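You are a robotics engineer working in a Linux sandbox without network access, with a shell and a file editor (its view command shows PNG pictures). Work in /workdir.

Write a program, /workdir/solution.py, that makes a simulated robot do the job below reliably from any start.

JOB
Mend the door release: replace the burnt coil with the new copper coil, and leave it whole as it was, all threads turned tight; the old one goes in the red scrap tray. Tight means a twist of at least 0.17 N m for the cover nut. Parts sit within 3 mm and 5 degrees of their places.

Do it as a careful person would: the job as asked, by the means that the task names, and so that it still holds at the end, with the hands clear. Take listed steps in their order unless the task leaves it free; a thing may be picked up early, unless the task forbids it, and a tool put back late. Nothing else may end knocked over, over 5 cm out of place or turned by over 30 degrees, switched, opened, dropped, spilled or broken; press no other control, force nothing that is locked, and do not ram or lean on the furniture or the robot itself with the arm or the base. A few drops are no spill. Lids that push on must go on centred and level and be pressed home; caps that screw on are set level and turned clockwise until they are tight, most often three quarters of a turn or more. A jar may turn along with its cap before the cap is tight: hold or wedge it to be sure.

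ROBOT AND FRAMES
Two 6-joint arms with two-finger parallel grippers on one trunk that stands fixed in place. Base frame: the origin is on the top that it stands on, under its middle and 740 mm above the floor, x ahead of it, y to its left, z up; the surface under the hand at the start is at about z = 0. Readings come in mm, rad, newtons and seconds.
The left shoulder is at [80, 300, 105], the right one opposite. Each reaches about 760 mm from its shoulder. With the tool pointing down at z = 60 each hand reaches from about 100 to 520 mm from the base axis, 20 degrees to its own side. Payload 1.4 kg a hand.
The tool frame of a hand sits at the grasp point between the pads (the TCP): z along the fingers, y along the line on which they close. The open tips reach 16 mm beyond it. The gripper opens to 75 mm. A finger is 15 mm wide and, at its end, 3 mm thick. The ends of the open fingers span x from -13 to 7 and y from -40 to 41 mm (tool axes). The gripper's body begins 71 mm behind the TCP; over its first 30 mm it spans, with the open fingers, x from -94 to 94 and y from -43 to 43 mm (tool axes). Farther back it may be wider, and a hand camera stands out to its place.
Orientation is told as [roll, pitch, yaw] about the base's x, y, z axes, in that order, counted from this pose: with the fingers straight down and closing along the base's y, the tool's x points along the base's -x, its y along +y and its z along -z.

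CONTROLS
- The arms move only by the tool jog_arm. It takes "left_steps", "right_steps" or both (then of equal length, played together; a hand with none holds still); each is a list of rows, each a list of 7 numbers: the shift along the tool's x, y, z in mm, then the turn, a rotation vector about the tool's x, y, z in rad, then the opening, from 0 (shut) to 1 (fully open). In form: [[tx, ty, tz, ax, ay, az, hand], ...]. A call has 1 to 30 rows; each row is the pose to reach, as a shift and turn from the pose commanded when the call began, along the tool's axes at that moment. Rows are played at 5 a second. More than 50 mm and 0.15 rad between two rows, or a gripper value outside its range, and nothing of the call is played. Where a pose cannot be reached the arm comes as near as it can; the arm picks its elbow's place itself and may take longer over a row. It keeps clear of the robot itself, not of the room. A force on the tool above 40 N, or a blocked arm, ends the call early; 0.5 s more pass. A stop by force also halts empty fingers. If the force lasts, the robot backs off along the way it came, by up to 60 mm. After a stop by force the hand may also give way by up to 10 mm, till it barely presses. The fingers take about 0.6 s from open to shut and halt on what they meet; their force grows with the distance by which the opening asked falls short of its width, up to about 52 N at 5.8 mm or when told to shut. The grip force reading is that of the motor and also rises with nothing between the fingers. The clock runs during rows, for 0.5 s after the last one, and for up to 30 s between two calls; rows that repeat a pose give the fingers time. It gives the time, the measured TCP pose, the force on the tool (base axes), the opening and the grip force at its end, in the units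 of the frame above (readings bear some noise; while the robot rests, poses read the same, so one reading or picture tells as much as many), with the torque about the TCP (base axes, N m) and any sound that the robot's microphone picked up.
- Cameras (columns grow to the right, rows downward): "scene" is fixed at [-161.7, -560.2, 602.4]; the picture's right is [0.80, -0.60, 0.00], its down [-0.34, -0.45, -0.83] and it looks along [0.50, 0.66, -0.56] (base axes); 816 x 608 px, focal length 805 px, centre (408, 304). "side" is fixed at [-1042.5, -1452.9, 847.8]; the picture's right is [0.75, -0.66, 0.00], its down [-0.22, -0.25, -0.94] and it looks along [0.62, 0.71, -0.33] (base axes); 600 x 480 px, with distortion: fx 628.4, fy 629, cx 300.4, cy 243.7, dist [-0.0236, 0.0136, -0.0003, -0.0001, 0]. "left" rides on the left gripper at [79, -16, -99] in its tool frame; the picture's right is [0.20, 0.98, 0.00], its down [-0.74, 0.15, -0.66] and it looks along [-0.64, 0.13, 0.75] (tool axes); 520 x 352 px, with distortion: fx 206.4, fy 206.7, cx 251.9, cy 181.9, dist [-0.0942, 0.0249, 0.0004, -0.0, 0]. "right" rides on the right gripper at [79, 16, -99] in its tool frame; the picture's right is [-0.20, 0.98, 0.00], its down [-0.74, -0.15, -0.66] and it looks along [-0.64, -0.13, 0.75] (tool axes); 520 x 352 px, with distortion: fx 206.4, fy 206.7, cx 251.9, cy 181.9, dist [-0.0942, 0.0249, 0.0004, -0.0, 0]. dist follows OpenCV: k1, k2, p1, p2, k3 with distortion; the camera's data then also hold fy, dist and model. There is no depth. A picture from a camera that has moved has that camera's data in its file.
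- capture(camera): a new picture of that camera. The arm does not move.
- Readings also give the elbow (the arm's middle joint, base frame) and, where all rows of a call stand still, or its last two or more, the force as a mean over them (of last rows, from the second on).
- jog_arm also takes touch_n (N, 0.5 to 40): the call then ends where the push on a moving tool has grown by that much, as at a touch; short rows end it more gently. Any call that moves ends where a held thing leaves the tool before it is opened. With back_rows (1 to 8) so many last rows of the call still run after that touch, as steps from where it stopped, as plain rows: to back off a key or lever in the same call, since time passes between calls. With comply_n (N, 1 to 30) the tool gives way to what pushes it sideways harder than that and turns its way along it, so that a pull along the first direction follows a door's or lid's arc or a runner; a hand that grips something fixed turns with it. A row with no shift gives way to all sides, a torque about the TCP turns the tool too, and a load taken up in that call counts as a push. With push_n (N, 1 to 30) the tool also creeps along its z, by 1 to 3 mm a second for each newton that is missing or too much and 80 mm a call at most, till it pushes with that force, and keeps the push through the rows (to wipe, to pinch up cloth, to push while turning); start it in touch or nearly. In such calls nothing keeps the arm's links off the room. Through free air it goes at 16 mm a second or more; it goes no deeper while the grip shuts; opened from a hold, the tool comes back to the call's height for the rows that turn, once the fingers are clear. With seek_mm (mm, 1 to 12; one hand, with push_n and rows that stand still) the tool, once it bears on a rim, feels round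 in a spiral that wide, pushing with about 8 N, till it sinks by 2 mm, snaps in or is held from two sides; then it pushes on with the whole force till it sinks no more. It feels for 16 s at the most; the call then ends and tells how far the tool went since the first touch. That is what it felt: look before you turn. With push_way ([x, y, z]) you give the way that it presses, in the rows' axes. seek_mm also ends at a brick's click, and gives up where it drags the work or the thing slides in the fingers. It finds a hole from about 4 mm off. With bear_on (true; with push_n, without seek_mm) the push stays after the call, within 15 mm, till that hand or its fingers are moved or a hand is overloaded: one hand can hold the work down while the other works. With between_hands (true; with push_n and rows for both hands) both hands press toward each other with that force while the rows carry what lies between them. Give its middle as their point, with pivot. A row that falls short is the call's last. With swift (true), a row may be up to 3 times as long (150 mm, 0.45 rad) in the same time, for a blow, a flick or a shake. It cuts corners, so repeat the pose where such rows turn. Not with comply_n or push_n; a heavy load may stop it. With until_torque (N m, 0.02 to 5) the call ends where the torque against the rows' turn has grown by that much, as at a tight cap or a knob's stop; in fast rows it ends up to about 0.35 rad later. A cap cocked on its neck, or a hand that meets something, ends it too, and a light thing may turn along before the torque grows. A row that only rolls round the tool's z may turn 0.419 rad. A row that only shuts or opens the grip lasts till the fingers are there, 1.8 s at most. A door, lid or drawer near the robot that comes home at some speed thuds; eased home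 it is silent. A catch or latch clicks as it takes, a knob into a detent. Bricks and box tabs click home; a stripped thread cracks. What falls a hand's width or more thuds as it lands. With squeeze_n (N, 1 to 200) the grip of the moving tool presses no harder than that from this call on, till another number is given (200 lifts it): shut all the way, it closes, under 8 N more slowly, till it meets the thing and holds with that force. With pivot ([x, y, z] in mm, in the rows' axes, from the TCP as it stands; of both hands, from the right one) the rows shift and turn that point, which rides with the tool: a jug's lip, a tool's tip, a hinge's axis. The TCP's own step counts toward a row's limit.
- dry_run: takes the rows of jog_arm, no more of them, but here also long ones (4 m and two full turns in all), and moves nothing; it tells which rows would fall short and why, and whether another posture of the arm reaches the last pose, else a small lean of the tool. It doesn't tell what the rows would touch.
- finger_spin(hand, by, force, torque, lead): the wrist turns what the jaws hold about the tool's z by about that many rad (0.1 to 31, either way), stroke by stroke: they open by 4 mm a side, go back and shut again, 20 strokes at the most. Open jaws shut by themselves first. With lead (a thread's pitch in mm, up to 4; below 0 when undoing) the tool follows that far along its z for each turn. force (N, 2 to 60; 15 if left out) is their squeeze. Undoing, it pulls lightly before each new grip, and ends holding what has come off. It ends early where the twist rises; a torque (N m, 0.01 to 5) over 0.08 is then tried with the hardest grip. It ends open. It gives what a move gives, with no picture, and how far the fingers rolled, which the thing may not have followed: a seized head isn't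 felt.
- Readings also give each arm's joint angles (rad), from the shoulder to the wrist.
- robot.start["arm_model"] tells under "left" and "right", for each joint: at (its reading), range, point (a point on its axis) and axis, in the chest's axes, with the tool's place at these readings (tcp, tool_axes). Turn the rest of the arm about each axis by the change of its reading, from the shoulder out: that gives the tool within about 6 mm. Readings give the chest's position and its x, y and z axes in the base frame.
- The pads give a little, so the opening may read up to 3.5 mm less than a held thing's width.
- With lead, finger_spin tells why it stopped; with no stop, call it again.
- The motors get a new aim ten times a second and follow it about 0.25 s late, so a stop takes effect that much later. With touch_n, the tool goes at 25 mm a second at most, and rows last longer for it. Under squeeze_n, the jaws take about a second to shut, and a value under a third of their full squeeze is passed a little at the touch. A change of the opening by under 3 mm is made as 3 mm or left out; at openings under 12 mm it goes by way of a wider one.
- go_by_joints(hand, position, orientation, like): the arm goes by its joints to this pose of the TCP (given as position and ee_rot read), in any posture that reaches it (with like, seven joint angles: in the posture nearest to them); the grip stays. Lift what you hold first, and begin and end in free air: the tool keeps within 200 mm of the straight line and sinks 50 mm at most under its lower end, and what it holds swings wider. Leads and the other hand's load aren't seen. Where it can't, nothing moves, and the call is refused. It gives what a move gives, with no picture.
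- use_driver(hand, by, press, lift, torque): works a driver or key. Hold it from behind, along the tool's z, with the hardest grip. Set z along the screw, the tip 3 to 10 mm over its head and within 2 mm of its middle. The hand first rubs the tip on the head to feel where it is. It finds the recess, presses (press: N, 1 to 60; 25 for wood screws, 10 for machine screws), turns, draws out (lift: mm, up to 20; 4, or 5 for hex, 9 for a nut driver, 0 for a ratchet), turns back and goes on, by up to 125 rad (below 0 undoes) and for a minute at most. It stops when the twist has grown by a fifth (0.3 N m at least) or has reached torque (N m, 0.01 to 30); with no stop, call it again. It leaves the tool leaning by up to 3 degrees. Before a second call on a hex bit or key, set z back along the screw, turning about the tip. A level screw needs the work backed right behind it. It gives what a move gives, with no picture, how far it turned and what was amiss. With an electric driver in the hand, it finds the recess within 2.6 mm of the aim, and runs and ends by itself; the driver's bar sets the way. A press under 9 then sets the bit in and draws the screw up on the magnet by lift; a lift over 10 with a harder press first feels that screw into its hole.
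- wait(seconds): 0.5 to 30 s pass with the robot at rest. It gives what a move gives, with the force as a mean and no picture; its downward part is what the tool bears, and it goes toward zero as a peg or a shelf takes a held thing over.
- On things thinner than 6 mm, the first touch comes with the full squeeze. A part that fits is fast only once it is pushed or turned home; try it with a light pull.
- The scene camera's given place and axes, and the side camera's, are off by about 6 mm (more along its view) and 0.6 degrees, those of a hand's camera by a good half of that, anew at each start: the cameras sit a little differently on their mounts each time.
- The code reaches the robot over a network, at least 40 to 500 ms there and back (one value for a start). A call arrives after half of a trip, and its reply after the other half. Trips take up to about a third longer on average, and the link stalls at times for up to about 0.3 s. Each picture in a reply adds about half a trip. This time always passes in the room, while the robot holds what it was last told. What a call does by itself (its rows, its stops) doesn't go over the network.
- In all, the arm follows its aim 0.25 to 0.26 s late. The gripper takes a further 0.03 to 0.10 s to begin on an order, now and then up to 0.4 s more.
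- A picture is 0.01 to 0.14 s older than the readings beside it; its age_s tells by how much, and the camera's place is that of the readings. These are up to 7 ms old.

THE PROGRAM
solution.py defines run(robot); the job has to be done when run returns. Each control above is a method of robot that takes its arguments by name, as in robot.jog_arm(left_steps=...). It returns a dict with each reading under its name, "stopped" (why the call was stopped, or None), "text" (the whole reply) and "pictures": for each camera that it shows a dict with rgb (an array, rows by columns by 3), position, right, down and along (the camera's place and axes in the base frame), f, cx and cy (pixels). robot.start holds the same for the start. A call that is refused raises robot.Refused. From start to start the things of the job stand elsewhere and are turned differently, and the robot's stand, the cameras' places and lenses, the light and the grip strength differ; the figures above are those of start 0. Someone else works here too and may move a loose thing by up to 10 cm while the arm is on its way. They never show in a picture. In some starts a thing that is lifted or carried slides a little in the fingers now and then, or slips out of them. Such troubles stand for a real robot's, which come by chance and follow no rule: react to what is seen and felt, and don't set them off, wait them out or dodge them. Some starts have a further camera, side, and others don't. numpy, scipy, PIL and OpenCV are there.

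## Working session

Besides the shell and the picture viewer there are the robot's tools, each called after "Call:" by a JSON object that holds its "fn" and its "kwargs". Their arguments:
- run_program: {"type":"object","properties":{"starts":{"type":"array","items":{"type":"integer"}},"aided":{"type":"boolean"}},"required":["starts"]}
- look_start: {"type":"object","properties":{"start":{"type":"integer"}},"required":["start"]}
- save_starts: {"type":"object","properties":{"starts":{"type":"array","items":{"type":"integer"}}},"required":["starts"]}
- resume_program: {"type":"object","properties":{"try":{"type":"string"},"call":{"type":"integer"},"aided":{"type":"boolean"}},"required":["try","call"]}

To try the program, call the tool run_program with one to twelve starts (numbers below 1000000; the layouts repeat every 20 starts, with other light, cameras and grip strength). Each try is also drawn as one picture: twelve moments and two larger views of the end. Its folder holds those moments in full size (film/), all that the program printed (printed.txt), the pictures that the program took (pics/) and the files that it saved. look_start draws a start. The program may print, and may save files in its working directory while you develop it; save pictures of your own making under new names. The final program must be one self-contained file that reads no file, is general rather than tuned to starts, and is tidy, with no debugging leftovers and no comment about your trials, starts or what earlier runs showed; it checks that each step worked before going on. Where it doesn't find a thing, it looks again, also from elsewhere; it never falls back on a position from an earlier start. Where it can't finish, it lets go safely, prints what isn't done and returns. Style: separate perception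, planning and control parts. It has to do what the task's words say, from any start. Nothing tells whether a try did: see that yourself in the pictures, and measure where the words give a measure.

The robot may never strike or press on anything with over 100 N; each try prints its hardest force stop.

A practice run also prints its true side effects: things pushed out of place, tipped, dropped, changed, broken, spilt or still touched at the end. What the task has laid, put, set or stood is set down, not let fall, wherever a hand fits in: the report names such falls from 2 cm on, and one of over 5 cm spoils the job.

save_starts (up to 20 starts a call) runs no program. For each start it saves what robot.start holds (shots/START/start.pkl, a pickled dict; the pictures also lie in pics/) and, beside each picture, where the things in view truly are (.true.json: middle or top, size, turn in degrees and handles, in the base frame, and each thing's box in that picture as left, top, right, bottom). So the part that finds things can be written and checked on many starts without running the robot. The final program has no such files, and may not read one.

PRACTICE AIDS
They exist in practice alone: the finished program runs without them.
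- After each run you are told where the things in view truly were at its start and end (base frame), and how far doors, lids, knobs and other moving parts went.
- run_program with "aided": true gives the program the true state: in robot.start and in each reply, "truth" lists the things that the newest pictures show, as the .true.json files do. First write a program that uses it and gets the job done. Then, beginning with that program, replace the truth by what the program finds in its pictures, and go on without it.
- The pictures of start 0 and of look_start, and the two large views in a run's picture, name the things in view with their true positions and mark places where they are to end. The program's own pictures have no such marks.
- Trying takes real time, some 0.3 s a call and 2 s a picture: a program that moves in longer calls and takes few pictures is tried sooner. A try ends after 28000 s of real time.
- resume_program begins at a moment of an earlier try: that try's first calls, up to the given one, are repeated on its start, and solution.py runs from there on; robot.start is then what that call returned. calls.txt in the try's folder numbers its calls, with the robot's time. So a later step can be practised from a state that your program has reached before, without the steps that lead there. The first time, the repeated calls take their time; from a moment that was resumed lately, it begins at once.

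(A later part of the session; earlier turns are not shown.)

```bash
cd /workdir
cmp solution.py dev/core034.py; ls runs/035_start227 runs/035_start236; ls runs/035_start236/pics | tail -12; ls runs/035_start227/pics | wc -l; cat dev/pp.py; cat dev/wrap.py
```

```text
runs/035_start227:
calls.txt
film
film.png
pics
printed.txt
solution.py

runs/035_start236:
calls.txt
film
film.png
pics
printed.txt
solution.py
231_right.json
231_right.png
240_left.json
240_left.png
243_left.json
243_left.png
246_left.json
246_left.png
248_left.json
248_left.png
250_left.json
250_left.png
1030
# pp.py RUN from to [cols] : contact sheet of the program's pictures
import sys,glob,cv2,os,numpy as np
r,a,b=sys.argv[1],int(sys.argv[2]),int(sys.argv[3]); c=int(sys.argv[4]) if len(sys.argv)>4 else 5; ims=[]
for f in sorted(glob.glob('/workdir/runs/%s/pics/*.png'%r)):
    n=os.path.basename(f)
    if a<=int(n.split('_')[0])<=b and ('left' in n or 'right' in n):
        im=cv2.resize(cv2.imread(f),(390,264),interpolation=cv2.INTER_AREA); cv2.putText(im,n[:-4],(5,20),0,.6,(0,255,255),2); ims.append(im)
while len(ims)%c: ims.append(ims[0]*0)
cv2.imwrite('/workdir/dev/a.png',np.vstack([np.hstack(ims[i:i+c]) for i in range(0,len(ims),c)])); print(len(ims))
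import sys,os,pickle,copy,time,traceback
sys.path.insert(0,'/workdir/dev')
import importlib, numpy as np, cv2
core=importlib.import_module(os.environ.get('CORE','core'))
np.set_printoptions(precision=2,suppress=True,linewidth=220)
KEY=['nutA','nutB','cover','bar','burnt','coil','tray']
TN={'cover nut':'nut','release cover':'cover','copper coil':'coil','burnt coil':'burnt','red scrap tray':'tray'}
class S: n=0; out=None; truth=None; origin=None; looks=0; job=None; t=0
def say(*a):
    if S.out: print('[%d]'%S.n,*a,file=S.out,flush=True)
def f(v,k=1): return '('+' '.join('%.*f'%(k,x) for x in v)+')'
def pf(T):
    y=core.heading(T); l=core.rotation_vector(core.rotation([0,0,-y])@T[:3,:3])
    return f(T[:3,3])+f(np.degrees([l[0],l[1],y]))
class Proxy:
    def __init__(s,r): s.r=r; s.start=r.start; s.Refused=r.Refused; s.note(r.start)
    def note(s,d):
        if 'truth' in d:
            S.truth=[t for t in d['truth'] if 'centre' in t and 'size' in t]
            for t in S.truth:
                if t['name']=='repair board' and S.origin is None: S.origin=np.array([t['centre'][0]-20,t['centre'][1]+10,0])
    def __getattr__(s,name):
        def call(**kw):
            S.n+=1
            try: d=getattr(s.r,name)(**kw)
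            except s.Refused as e: S.n-=1; say('REFUSED',name,e); raise
            s.note(d)
            if name=='capture': S.shot=d['pictures'][kw['camera']]
            else:
                side='left' if 'left_steps' in kw or kw.get('hand')=='left' else 'right'
                extra=[l for l in d['text'].split('\n') if not l.startswith(('left_','right_','chest','time_s','left joints','right joints','stops so far'))]
                rows=kw.get(side+'_steps',[]); S.t=d.get('time_s')
                say('   ',name,side,len(rows),{k:v for k,v in kw.items() if not k.endswith('steps')} or '','t',S.t,'w',d.get(side+'_grip_width'),'F',d.get(side+'_contact_force'),'Mz',d.get(side+'_ft_torque',[0]*3)[2],extra or '')
            return d
        return call
def states(w): return [(p.place,None if p.pose is None else p.pose.copy(),p.cov,p.drift) for p in w.parts]
def truth_of(key,est):
    if not S.truth or S.origin is None: return None
    c=[t for t in S.truth if TN.get(t['name'],'bar' if ('bar' in t['name'] or 'retain' in t['name']) else None)==key.rstrip('AB')]
    if not c: return None
    return min(c,key=lambda t:np.linalg.norm(np.array(t['centre'])-S.origin-est))
def mid(p,T): return core.transform(T,[0,0,{'cover nut':8,'retainer bar':5}.get(p.name,p.extent[2]/2)])
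def install():
    E=core.Eye; obs=E.observe
    def observe(s,picture,q,opening,world):
        snap=dict(eye=copy.deepcopy(s),states=states(world),q=q,opening=opening,shot={k:v for k,v in S.shot.items() if k!='rgb'},png=cv2.imencode('.png',S.shot['rgb'])[1],truth=S.truth,origin=S.origin)
        pickle.dump(snap,open('look_%04d.pkl'%S.n,'wb')); before=s.hand(q); t0=time.time(); S.looks+=1
        L=obs(s,picture,q,opening,world)
        if L is None: say('LOOK FAILED',pf(before)); return L
        H=s.hand(q); txt=''
        for k,p in zip(KEY,world.parts):
            if p in L and L[p].sought>3:
                txt+=' %s:%.2f/%d'%(k,L[p].quality,L[p].sought)
                T=H@p.pose if p.place=='held' else p.pose; t=truth_of(k,mid(p,T))
                if p.place=='held': txt+='HELD'+pf(p.pose)+'at'+pf(T)
                if t:
                    e=mid(p,T)-(np.array(t['centre'])-S.origin)
                    if np.abs(e).max()>1.3 or p.place=='held': txt+='err'+f(e)+('tilt%s'%t['tilt'] if t['tilt'] else '')
        say('look',pf(H),'jump',f(H[:3,3]-before[:3,3]),'bench:%.2f/%d'%(L['bench'].quality,L['bench'].sought)+txt,'%.1fs'%(time.time()-t0))
        return L
    E.observe=observe
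    def traced(cls,name):
        fn=getattr(cls,name)
        def g(*a,**k):
            def nm(x):
                if isinstance(x,core.Part): return KEY[S.job.world.parts.index(x)]
                if isinstance(x,core.Arm): return x.side
                if isinstance(x,core.Sighting): return 'ev%.0f q%.2f '%(x.evidence,x.quality)+f(x.pose[:3,3])+'up'+f(x.pose[2,:3],2)
                if isinstance(x,np.ndarray) and x.shape==(4,4): return pf(x)
                if isinstance(x,(float,int,bool,np.bool_)): return '%.2f'%x
                if isinstance(x,tuple): return '<'+' '.join(nm(y) for y in x)+'>'
                return ''
            say('>',name,*[nm(x) for x in a])
            try: r=fn(*a,**k)
            except (core.Setback,core.Unfinished) as e: say('<',name,'RAISED',e); raise
            if r is not None: say('<',name,nm(r))
            return r
        setattr(cls,name,staticmethod(g) if isinstance(cls,type) and isinstance(cls.__dict__[name],staticmethod) else g)
    rec=core.Job.recover
    def recover(s):
        checkpoint(s,S.step,'ck_r%04d.pkl'%S.n); return rec(s)
    core.Job.recover=recover
    for n in 'drag survey spot find seek_fallen travel settle pick park put_down insert turn_nut comes_away start_nut recover rest'.split():
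        if hasattr(core.Job,n): traced(core.Job,n)
    for n in 'plan_drag plan_pick plan_parking plan_turning locate locate_upright'.split(): traced(core,n)
    tr=core.Arm._track
    def track(s,path,*a,**k):
        q0=s.q.copy(); r=tr(s,path,*a,**k); P=np.array([q0]+list(path)); run=[]
        for j in range(6):
            d=np.diff(P[:,j])[::-1]; d=d[np.abs(d)>1e-4]
            if not len(d): run.append(0); continue
            n=np.argmax(np.r_[np.sign(d)!=np.sign(d[0]),True]); run.append(d[:n].sum())
        cmd=s.chain.solve(s.command,s.q,slack=.1); e=s.eye.hand(s.q)[:3,3]-s.eye.hand(path[-1])[:3,3]
        say('    track',s.side,'run',f(np.array(run)*1e3,0),'err',f((s.q-path[-1])*1e3,0),'lag',f((cmd-s.q)*1e3,0),'mm',f(e))
        pickle.dump((S.n,s.side,P,s.q.copy(),cmd,bool(s.held),s.jaws),open('track.pkl','ab'))
        return r
    core.Arm._track=track
    traced(core.Arm,'press'); traced(core.Arm,'approach'); traced(core.Arm,'rub'); traced(E,'calibrate')
def inject(p_drop,bias,seed):
    """deliberate drops during carries, and a bias at insertion"""
    rng=np.random.default_rng(seed); fol=core.Arm.follow; S.drops={}
    def follow(s,frames,jaws=None):
        if s.held and len(frames)>2 and S.in_travel:
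            key=(S.step,); P=np.array([s.pose[:3,3]]+[x[:3,3] for x in frames]); d=np.cumsum(np.linalg.norm(np.diff(P,axis=0),axis=1))
            if d[-1]>15 and S.drops.get(key,0)<1 and rng.random()<p_drop*(1 if d[-1]>50 else .3):
                S.drops[key]=1; k=int(np.searchsorted(d,rng.uniform(.1,1)*d[-1])); path=s._joint_path(frames[:k+3]); k=min(k,len(path)-1)
                say('INJECT drop',s.held.name,'at',pf(frames[k]@s.held.pose)); w=min(s.opening+14,75)
                path=path+[path[-1]]*2; j=[0]*k+[w]*3+[0]*9
                s._track(path,s.lead,0,j[:len(path)+2]); s.set_jaws(0); raise core.Setback('injected')
        return fol(s,frames,jaws)
    core.Arm.follow=follow; tr=core.Job.travel
    def travel(*a,**k):
        S.in_travel=True
        try: return tr(*a,**k)
        finally: S.in_travel=False
    core.Job.travel=travel; S.in_travel=False
    if bias:
        st=core.Job.settle
        def settle(s,arm,part,goal,points,tol):
            if part.holder and S.drops.get(('b',S.step)) is None:
                S.drops[('b',S.step)]=1; a=rng.uniform(0,6.28); D=core.level(bias*np.cos(a),bias*np.sin(a)); say('INJECT bias',f(D[:2,3]))
                return st(s,arm,part,lambda:D@goal(),points,tol)
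            return st(s,arm,part,goal,points,tol)
        core.Job.settle=settle
def checkpoint(job,i,name=None):
    r=job.robot; job.robot=None
    for a in job.arms: a.robot=None
    pickle.dump((job,S.n,S.origin),open(name or 'ck_%02d.pkl'%i,'wb')); say('RECOVER step' if name else 'CHECKPOINT step',i,'call',S.n)
    job.robot=r
    for a in job.arms: a.robot=r
def load(path):
    job,n,o=pickle.load(open(path,'rb')); w=core.World(); job.world.bench=w.bench
    for p,q in zip(job.world.parts,w.parts):
        for k,v in q.__dict__.items():
            if k not in ('pose','cov','drift','place','holder') and (k in ('solids','grip','hover','catch','extent','squeeze','rests','outline','middle','corners','lean') or not hasattr(p,k)): setattr(p,k,v)
    return job,n,o
def run(robot,resume=None,first=0,upto=99,after=None,drop=0,bias=0,at=None,shift=None):
    S.out=open('trace.txt','w'); say('WALL',time.strftime('%H:%M:%S')); install(); robot=Proxy(robot); inject(drop,bias,int(abs(sum(robot.start['left_position']))*1000)+first); t0=time.time()
    if resume:
        job,S.n,S.origin=load('/workdir/runs/%s/ck_%s.pkl'%(resume,'r%04d'%at if at else '%02d'%first)); job.robot=robot
        for a in job.arms: a.robot=robot
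    else: job=core.Job(robot)
    S.job=job; steps=job.steps(); ok=True
    try:
        for i,(name,step,subject) in enumerate(steps):
            if i<first: continue
            checkpoint(job,i)
            if i>=upto: break
            say('STEP',i,name); S.step=i
            if shift==i:
                say('INJECT bench shift')
                for a in job.arms: a.eye.bench=a.eye.bench@core.level(-20,30,0,0.04)
            try:
                if at and i==first:
                    first_try=[1]; real=step
                    def step(x):
                        if first_try: first_try.pop(); raise core.Setback('resumed')
                        return real(x)
                job.persist(step,subject)
            except (core.Unfinished,robot.Refused) as e:
                print('STOPPED at step',i,name,e); ok=False; break
        if after: after(job,robot)
        if upto==99 or not ok: job.withdraw()
    except Exception:
        traceback.print_exc(); ok=False; say(traceback.format_exc())
    for a in job.arms: say(a.side,'offset',f(a.eye.offset*1e3,0),'bench',pf(a.eye.bench),'origin',S.origin,'lead',f(a.lead[0]*1e3,0),f(a.lead[1]*1e3,0))
    say('WALL',time.strftime('%H:%M:%S')); print('OK' if ok else 'FAILED','calls',S.n,'looks',S.looks,'t',S.t,'real %.0f'%(time.time()-t0))
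def replay(path):
    s=pickle.load(open(path,'rb')); w=core.World()
    for p,st in zip(w.parts,s['states']): p.place,p.pose,p.cov,p.drift=st
    shot=dict(s['shot'],rgb=cv2.imdecode(s['png'],1)); S.truth,S.origin=s['truth'],s['origin']
    return s['eye'],core.Picture(shot),s['q'],s['opening'],w
def draw(pic,layers,k=2,crop=None,gain=1.2):
    im=cv2.resize((pic.rgb*gain).clip(0,255).astype(np.uint8)[:,:,::-1],None,fx=k,fy=k,interpolation=cv2.INTER_CUBIC)
    for l in layers:
        e=l.edges
        if e is None or not len(e): continue
        uv=pic.pixels(core.transform(l.pose,e.points)); o,st=e.match(pic,2); m=o-((uv-e.pixels)*e.across).sum(1)[:,None]; ok=(st*(np.abs(m)<1)).max(1)
        for p,g,pale in zip(uv,ok,e.pale):
            cv2.circle(im,tuple(int(v) for v in np.round(((p+.5)*k-.5)*16)),14,((255,200,0) if pale else (0,255,0)) if g>.3 else (0,0,255),-1,cv2.LINE_AA,4)
    return im if crop is None else im[crop[1]*k:crop[3]*k,crop[0]*k:crop[2]*k]
```

View /workdir/runs/035_start227/film.png

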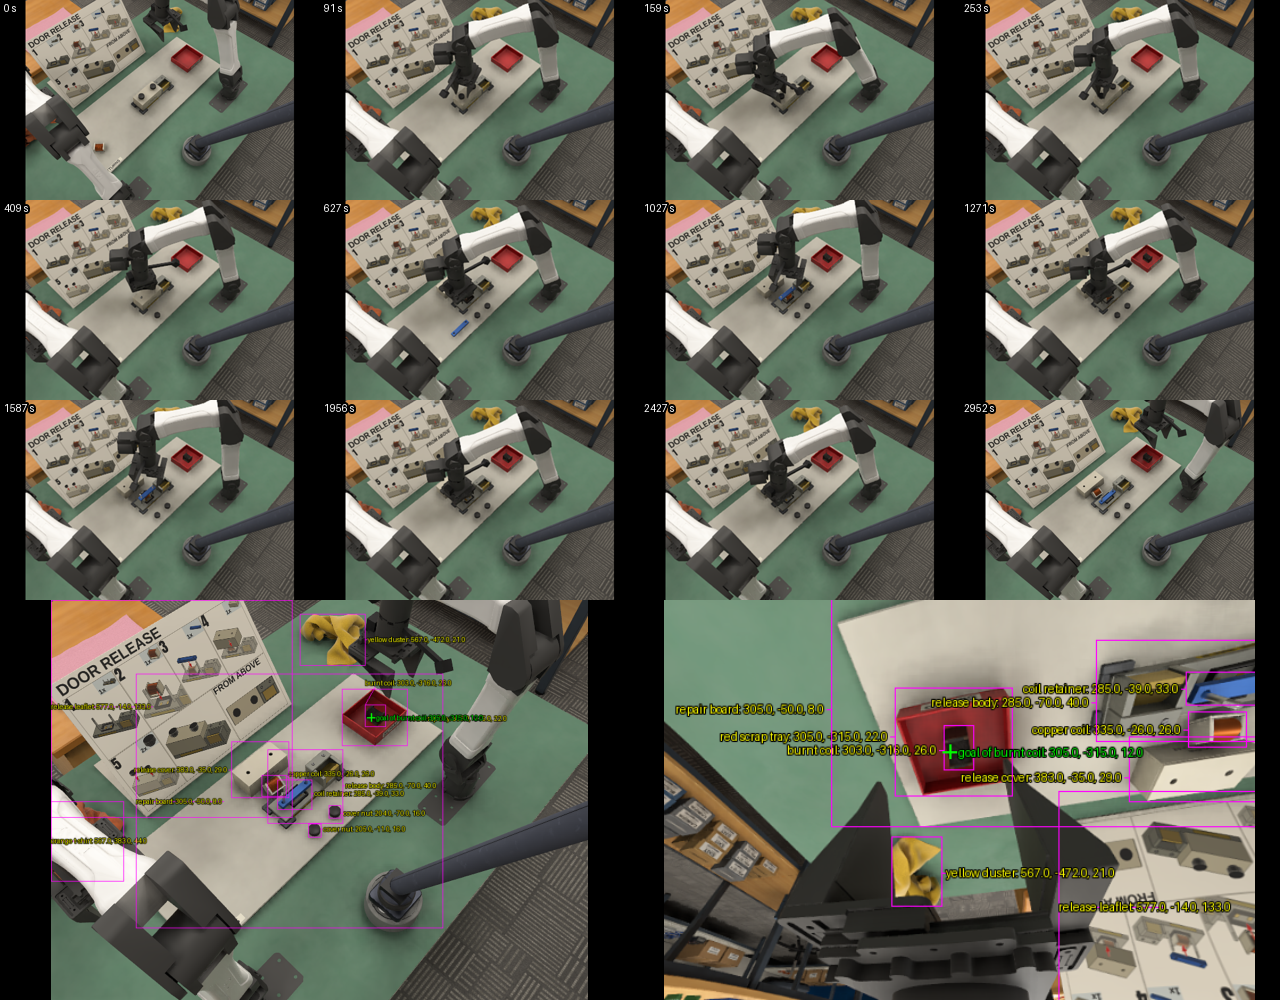

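```bash
cd /workdir && awk '$4=="capture"{n++; printf "%s@%s ", $1,$2}' runs/035_start227/calls.txt | cut -c1-3000; echo; ls runs/035_start227/pics | grep png | sed -n 75,175p | tr '\n' ' '; head -5 runs/035_start227/calls.txt; cat runs/035_start227/pics/000_left.json
```

```text
3@6.8 5@29.4 7@34.9 10@44.4 12@66.4 14@72.0 16@77.2 18@91.2 21@95.1 23@98.3 30@120.0 37@141.4 44@163.0 51@184.6 58@206.0 65@227.7 73@250.7 81@274.0 89@297.3 95@313.2 98@317.8 101@322.5 104@332.2 107@336.3 114@358.3 121@380.2 128@401.8 135@423.8 142@445.5 149@467.0 157@490.1 165@513.2 173@536.5 179@552.2 182@556.7 185@561.4 187@565.9 190@570.2 192@573.3 194@576.4 197@582.9 199@586.5 202@590.9 205@596.0 207@599.8 210@603.9 213@609.9 215@613.7 218@617.7 221@622.2 223@626.1 226@630.4 229@636.6 231@641.6 234@645.6 236@648.3 239@653.2 242@660.3 245@666.2 248@670.2 250@673.2 253@678.4 255@684.9 258@689.5 260@692.9 262@696.2 264@699.4 266@702.7 268@705.0 270@707.4 272@710.2 274@713.3 277@718.0 279@722.0 282@725.9 285@731.4 287@735.2 290@739.1 292@742.3 294@744.8 296@748.0 298@750.9 300@754.1 303@758.6 307@770.7 309@786.9 311@792.7 313@807.7 316@811.8 318@814.9 321@821.0 323@824.8 326@828.9 329@833.3 331@835.9 334@839.8 336@842.8 338@845.9 341@851.3 343@855.1 346@859.0 348@862.1 350@864.7 352@868.0 354@870.9 356@874.0 359@878.5 362@885.6 364@900.8 366@906.7 368@921.2 371@925.3 373@928.4 376@934.0 378@937.9 381@941.9 384@946.4 386@948.9 389@952.8 391@955.8 393@958.9 396@964.5 398@968.2 401@972.0 403@975.1 405@978.4 407@981.5 409@984.1 411@991.0 413@994.4 415@997.3 417@1000.4 420@1004.8 423@1012.0 425@1027.5 427@1033.2 429@1047.5 432@1051.6 434@1054.7 437@1060.5 439@1064.3 442@1068.4 445@1072.9 447@1075.4 450@1079.2 452@1082.2 455@1087.5 457@1091.2 460@1095.2 462@1098.3 464@1101.4 466@1103.9 468@1107.2 470@1109.9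 472@1113.0 475@1117.5 478@1124.6 480@1140.3 482@1146.0 484@1161.0 487@1165.1 489@1168.2 492@1173.8 494@1177.7 497@1181.9 500@1186.3 502@1188.8 505@1192.7 508@1198.1 510@1201.8 513@1205.7 515@1208.9 517@1212.0 519@1214.5 521@1217.8 523@1220.8 525@1223.9 528@1228.4 531@1235.5 533@1251.0 535@1256.9 537@1271.7 540@1275.7 542@1278.8 545@1284.5 547@1288.4 550@1292.5 553@1296.9 555@1299.5 558@1303.4 561@1308.6 563@1312.3 566@1316.3 568@1319.4 570@1321.9 572@1325.2 574@1327.9 576@1331.0 579@1335.5 582@1342.6 584@1357.9 586@1363.8 588@1378.5 591@1382.6 593@1385.7 596@1391.6 598@1398.6 601@1402.7 604@1407.4 606@1409.9 609@1413.8 612@1419.2 614@1422.9 617@1426.8 619@1429.9 621@1433.0 623@1435.6 625@1439.1 627@1442.0 629@1445.2 632@1449.7 635@1456.8 637@1473.7 639@1479.6 641@1494.8 644@1498.9 646@1502.0 649@1507.7 651@1511.5 654@1515.6 657@1520.1 659@1522.6 662@1526.5 665@1532.0 667@1535.7 670@1539.7 672@1542.8 674@1546.0 676@1548.5 678@1552.0 680@1554.9 682@1558.0 685@1562.8 688@1569.9 690@1587.2 692@1593.1 694@1608.7 697@1612.8 699@1615.9 702@1621.6 704@1625.5 707@1629.5 710@1634.3 712@1636.8 715@1640.7 718@1645.9 720@1649.6 723@1653.6 725@1656.7 727@1659.9 729@1663.0 731@1665.5 733@1672.5 735@1675.8 737@1678.8 739@1681.8 742@1686.4 745@1693.5 747@1710.2 749@1716.1 751@1732.4 754@1736.5 756@1739.6 759@1745.3 761@1749.2 764@1753.3 767@1757.8 769@1760.3 772@1764.3 775@1769.7 777@1773.5 780@1777.5 782@1780.6 784@1783.1 786@1786.5 788@1789.4 790@1792.5 793@1797.

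1125_right.png 1127_right.png 1130_right.png 1133_right.png 1135_right.png 1137_right.png 1139_right.png 1143_right.png 1145_right.png 1148_right.png 1150_right.png 1153_right.png 1156_right.png 1158_right.png 115_right.png 1161_right.png 1163_right.png 1166_right.png 1168_right.png 1171_right.png 1173_right.png 1175_right.png 1177_right.png 1179_right.png 1181_right.png 1183_right.png 1185_right.png 1188_right.png 1191_right.png 1193_right.png 1195_right.png 1197_right.png 1200_right.png 1202_right.png 1206_right.png 1208_right.png 1211_right.png 1214_right.png 1216_right.png 1219_right.png 1221_right.png 1224_right.png 1226_right.png 1229_right.png 122_right.png 1231_right.png 1233_right.png 1235_right.png 1237_right.png 1239_right.png 1241_right.png 1244_right.png 1247_right.png 1249_right.png 1251_right.png 1253_right.png 1256_right.png 1258_right.png 125_right.png 1261_right.png 1263_right.png 1266_right.png 1269_right.png 1272_right.png 1275_right.png 1277_right.png 1280_right.png 1282_right.png 1285_right.png 1287_right.png 1289_right.png 1291_right.png 1293_right.png 1296_right.png 1299_right.png 129_right.png 1301_right.png 1303_right.png 1305_right.png 1308_right.png 1310_right.png 1313_right.png 1315_right.png 1318_right.png 1321_right.png 1323_right.png 1326_right.png 1328_right.png 132_right.png 1331_right.png 1333_right.png 1336_right.png 1338_right.png 1340_right.png 1342_right.png 1344_right.png 1347_right.png 1350_right.png 1353_right.png 1355_right.png 1357_right.png 1 2.5 s jog_arm
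2 6.5 s jog_arm
3 6.8 s capture
4 29.1 s jog_arm
5 29.4 s capture
{"position": [320.1, 276.3, 218.0], "right": [-0.2098, 0.9776, -0.0174], "down": [0.7343, 0.1694, 0.6574], "along": [0.6456, 0.1251, -0.7534], "f": 206.4, "cx": 251.9, "cy": 181.9, "fy": 206.7, "dist": [-0.0942, 0.0249, 0.0004, -0.0, 0], "model": "radial", "age_s": 0.096}
```

```bash
cd /workdir && ls runs/035_start227/pics | grep png | sort -n | awk -F_ '$1>290 && $1<420' | tr '\n' ' '; python3 dev/pp.py 035_start227 305 375 6
```

```text
291_left.png 294_left.png 296_left.png 299_left.png 301_left.png 303_left.png 306_left.png 308_left.png 310_left.png 312_left.png 314_left.png 316_left.png 319_left.png 321_left.png 324_left.png 327_left.png 329_left.png 333_left.png 335_left.png 337_left.png 339_left.png 341_left.png 343_left.png 346_left.png 350_right.png 353_right.png 355_right.png 357_right.png 360_right.png 362_right.png 365_right.png 367_right.png 371_right.png 374_right.png 376_right.png 379_right.png 381_right.png 383_right.png 386_right.png 388_right.png 391_right.png 393_right.png 395_right.png 397_right.png 399_right.png 402_right.png 405_right.png 408_right.png 410_right.png 412_right.png 415_right.png 418_right.png 30
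```

View /workdir/dev/a.png

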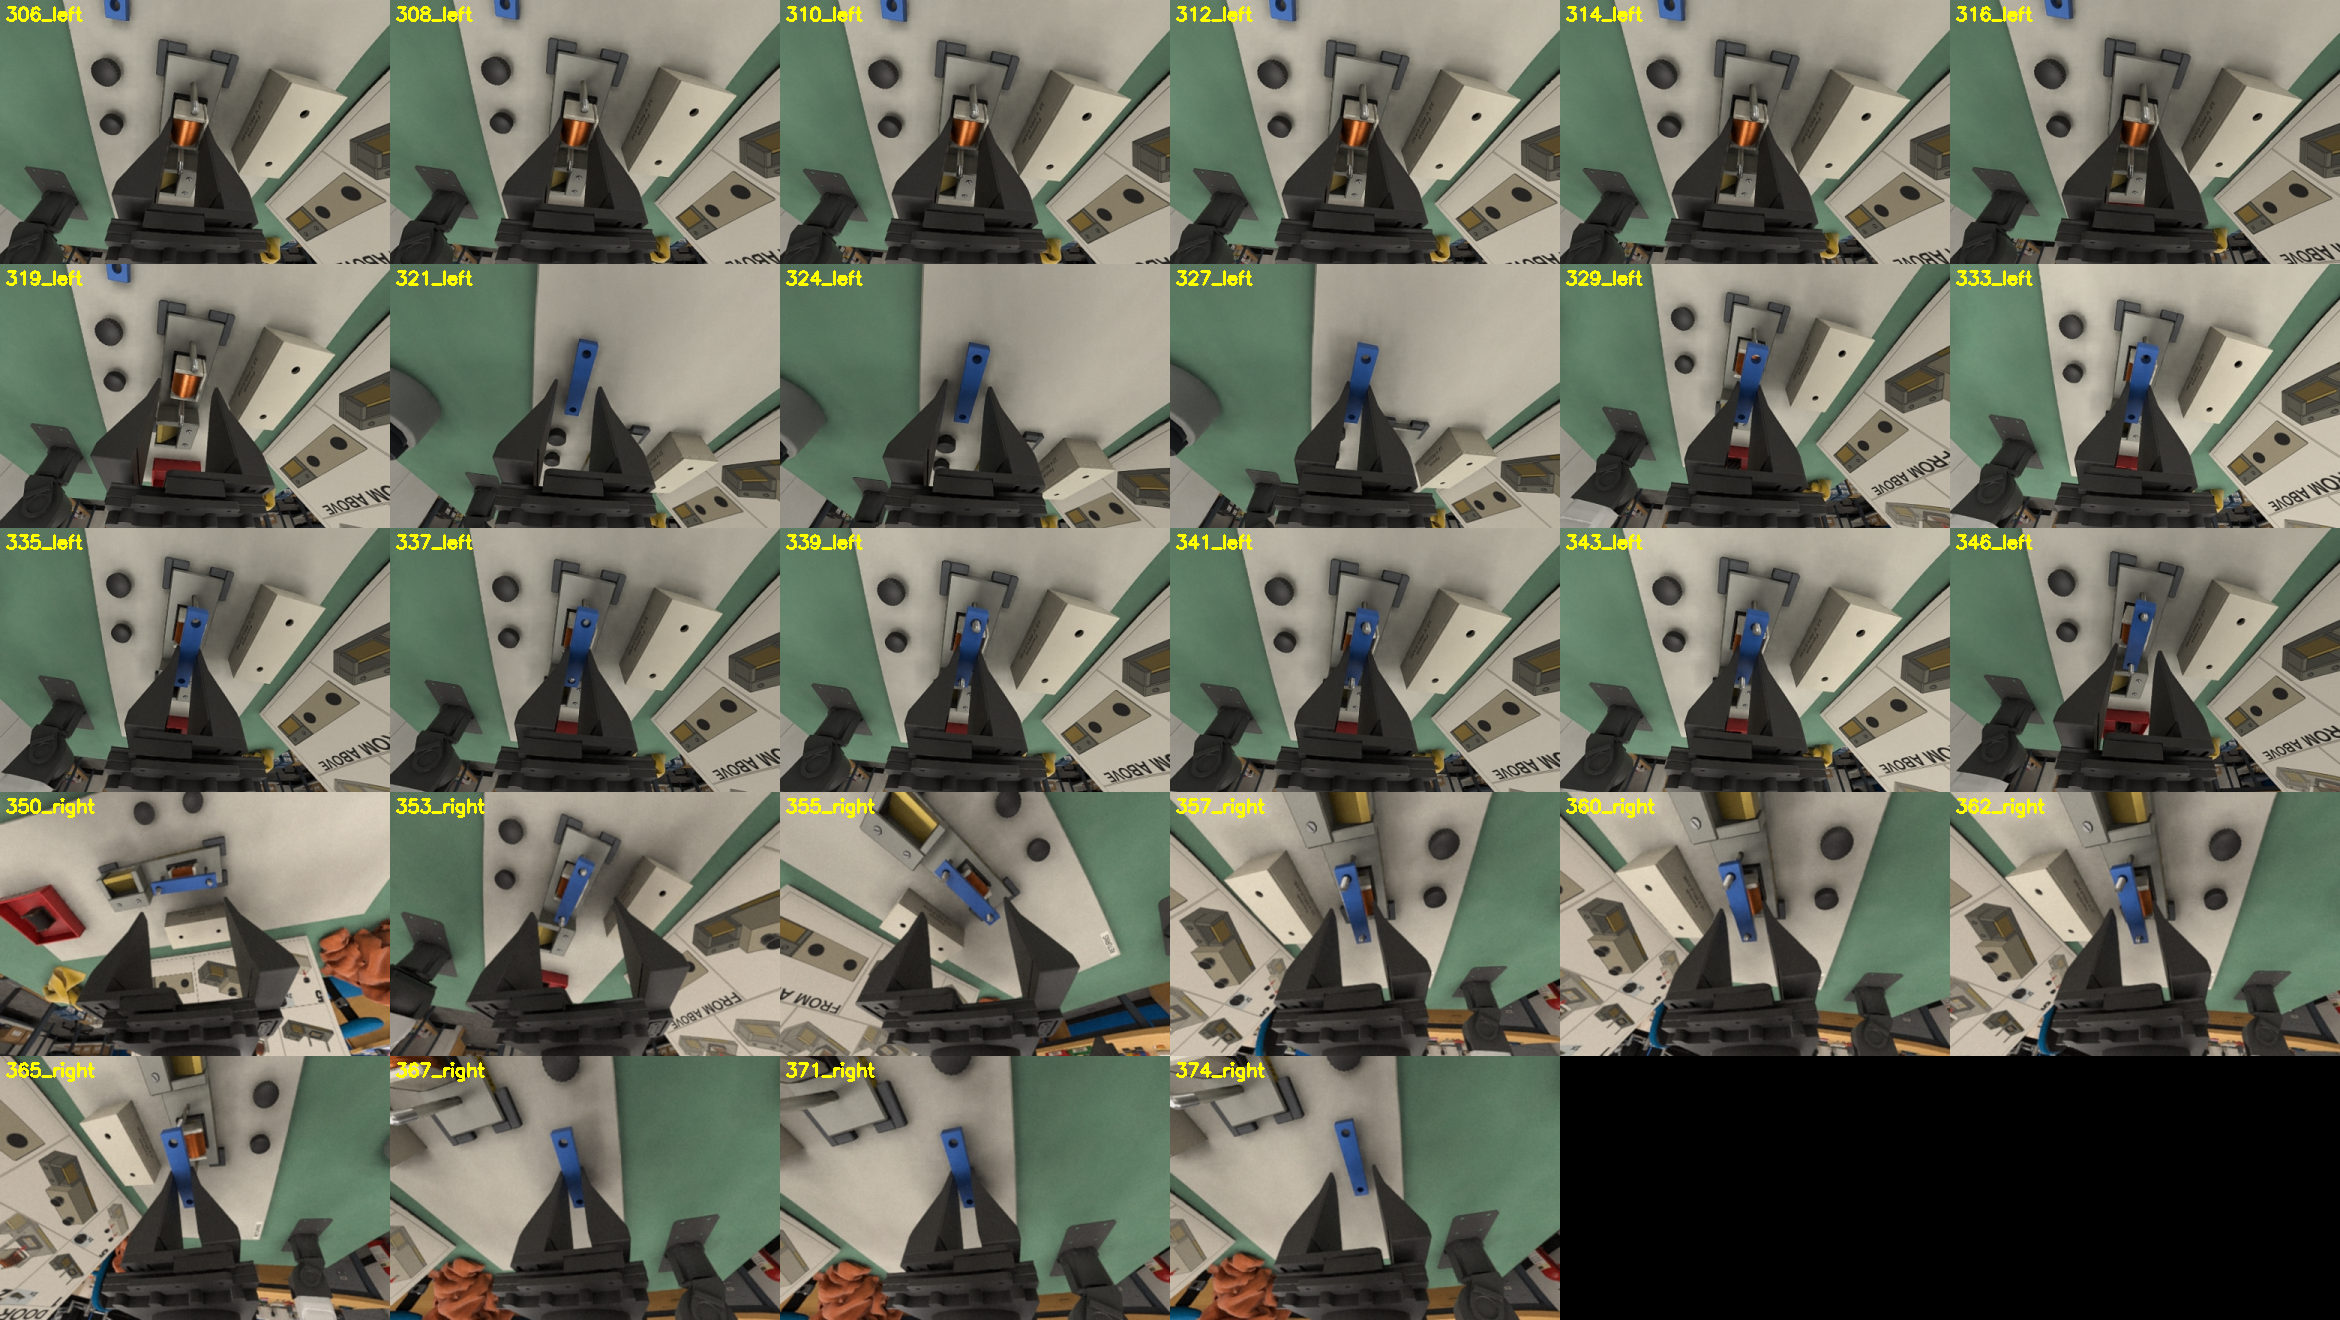

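```bash
cd /workdir && python3 - <<'EOF'
import cv2,numpy as np
R='runs/035_start227/pics/'
def c(n,x,y,w=130,h=130,k=4):
    im=cv2.imread(R+n+'.png')[y:y+h,x:x+w]; im=cv2.resize((im*1.25).clip(0,255).astype(np.uint8),None,fx=k,fy=k,interpolation=cv2.INTER_CUBIC); cv2.putText(im,n,(5,22),0,.8,(0,255,255),2); return im
a=np.hstack([c('308_left',185,90),c('316_left',185,90),c('319_left',185,80),c('346_left',185,70)])
b=np.hstack([c('350_right',180,50),c('355_right',190,70),c('357_right',190,80),c('365_right',190,60)])
cv2.imwrite('dev/b.png',np.vstack([a,b]))
EOF
python3 dev/pp.py 035_start227 268 304 6
```

```text
18
```

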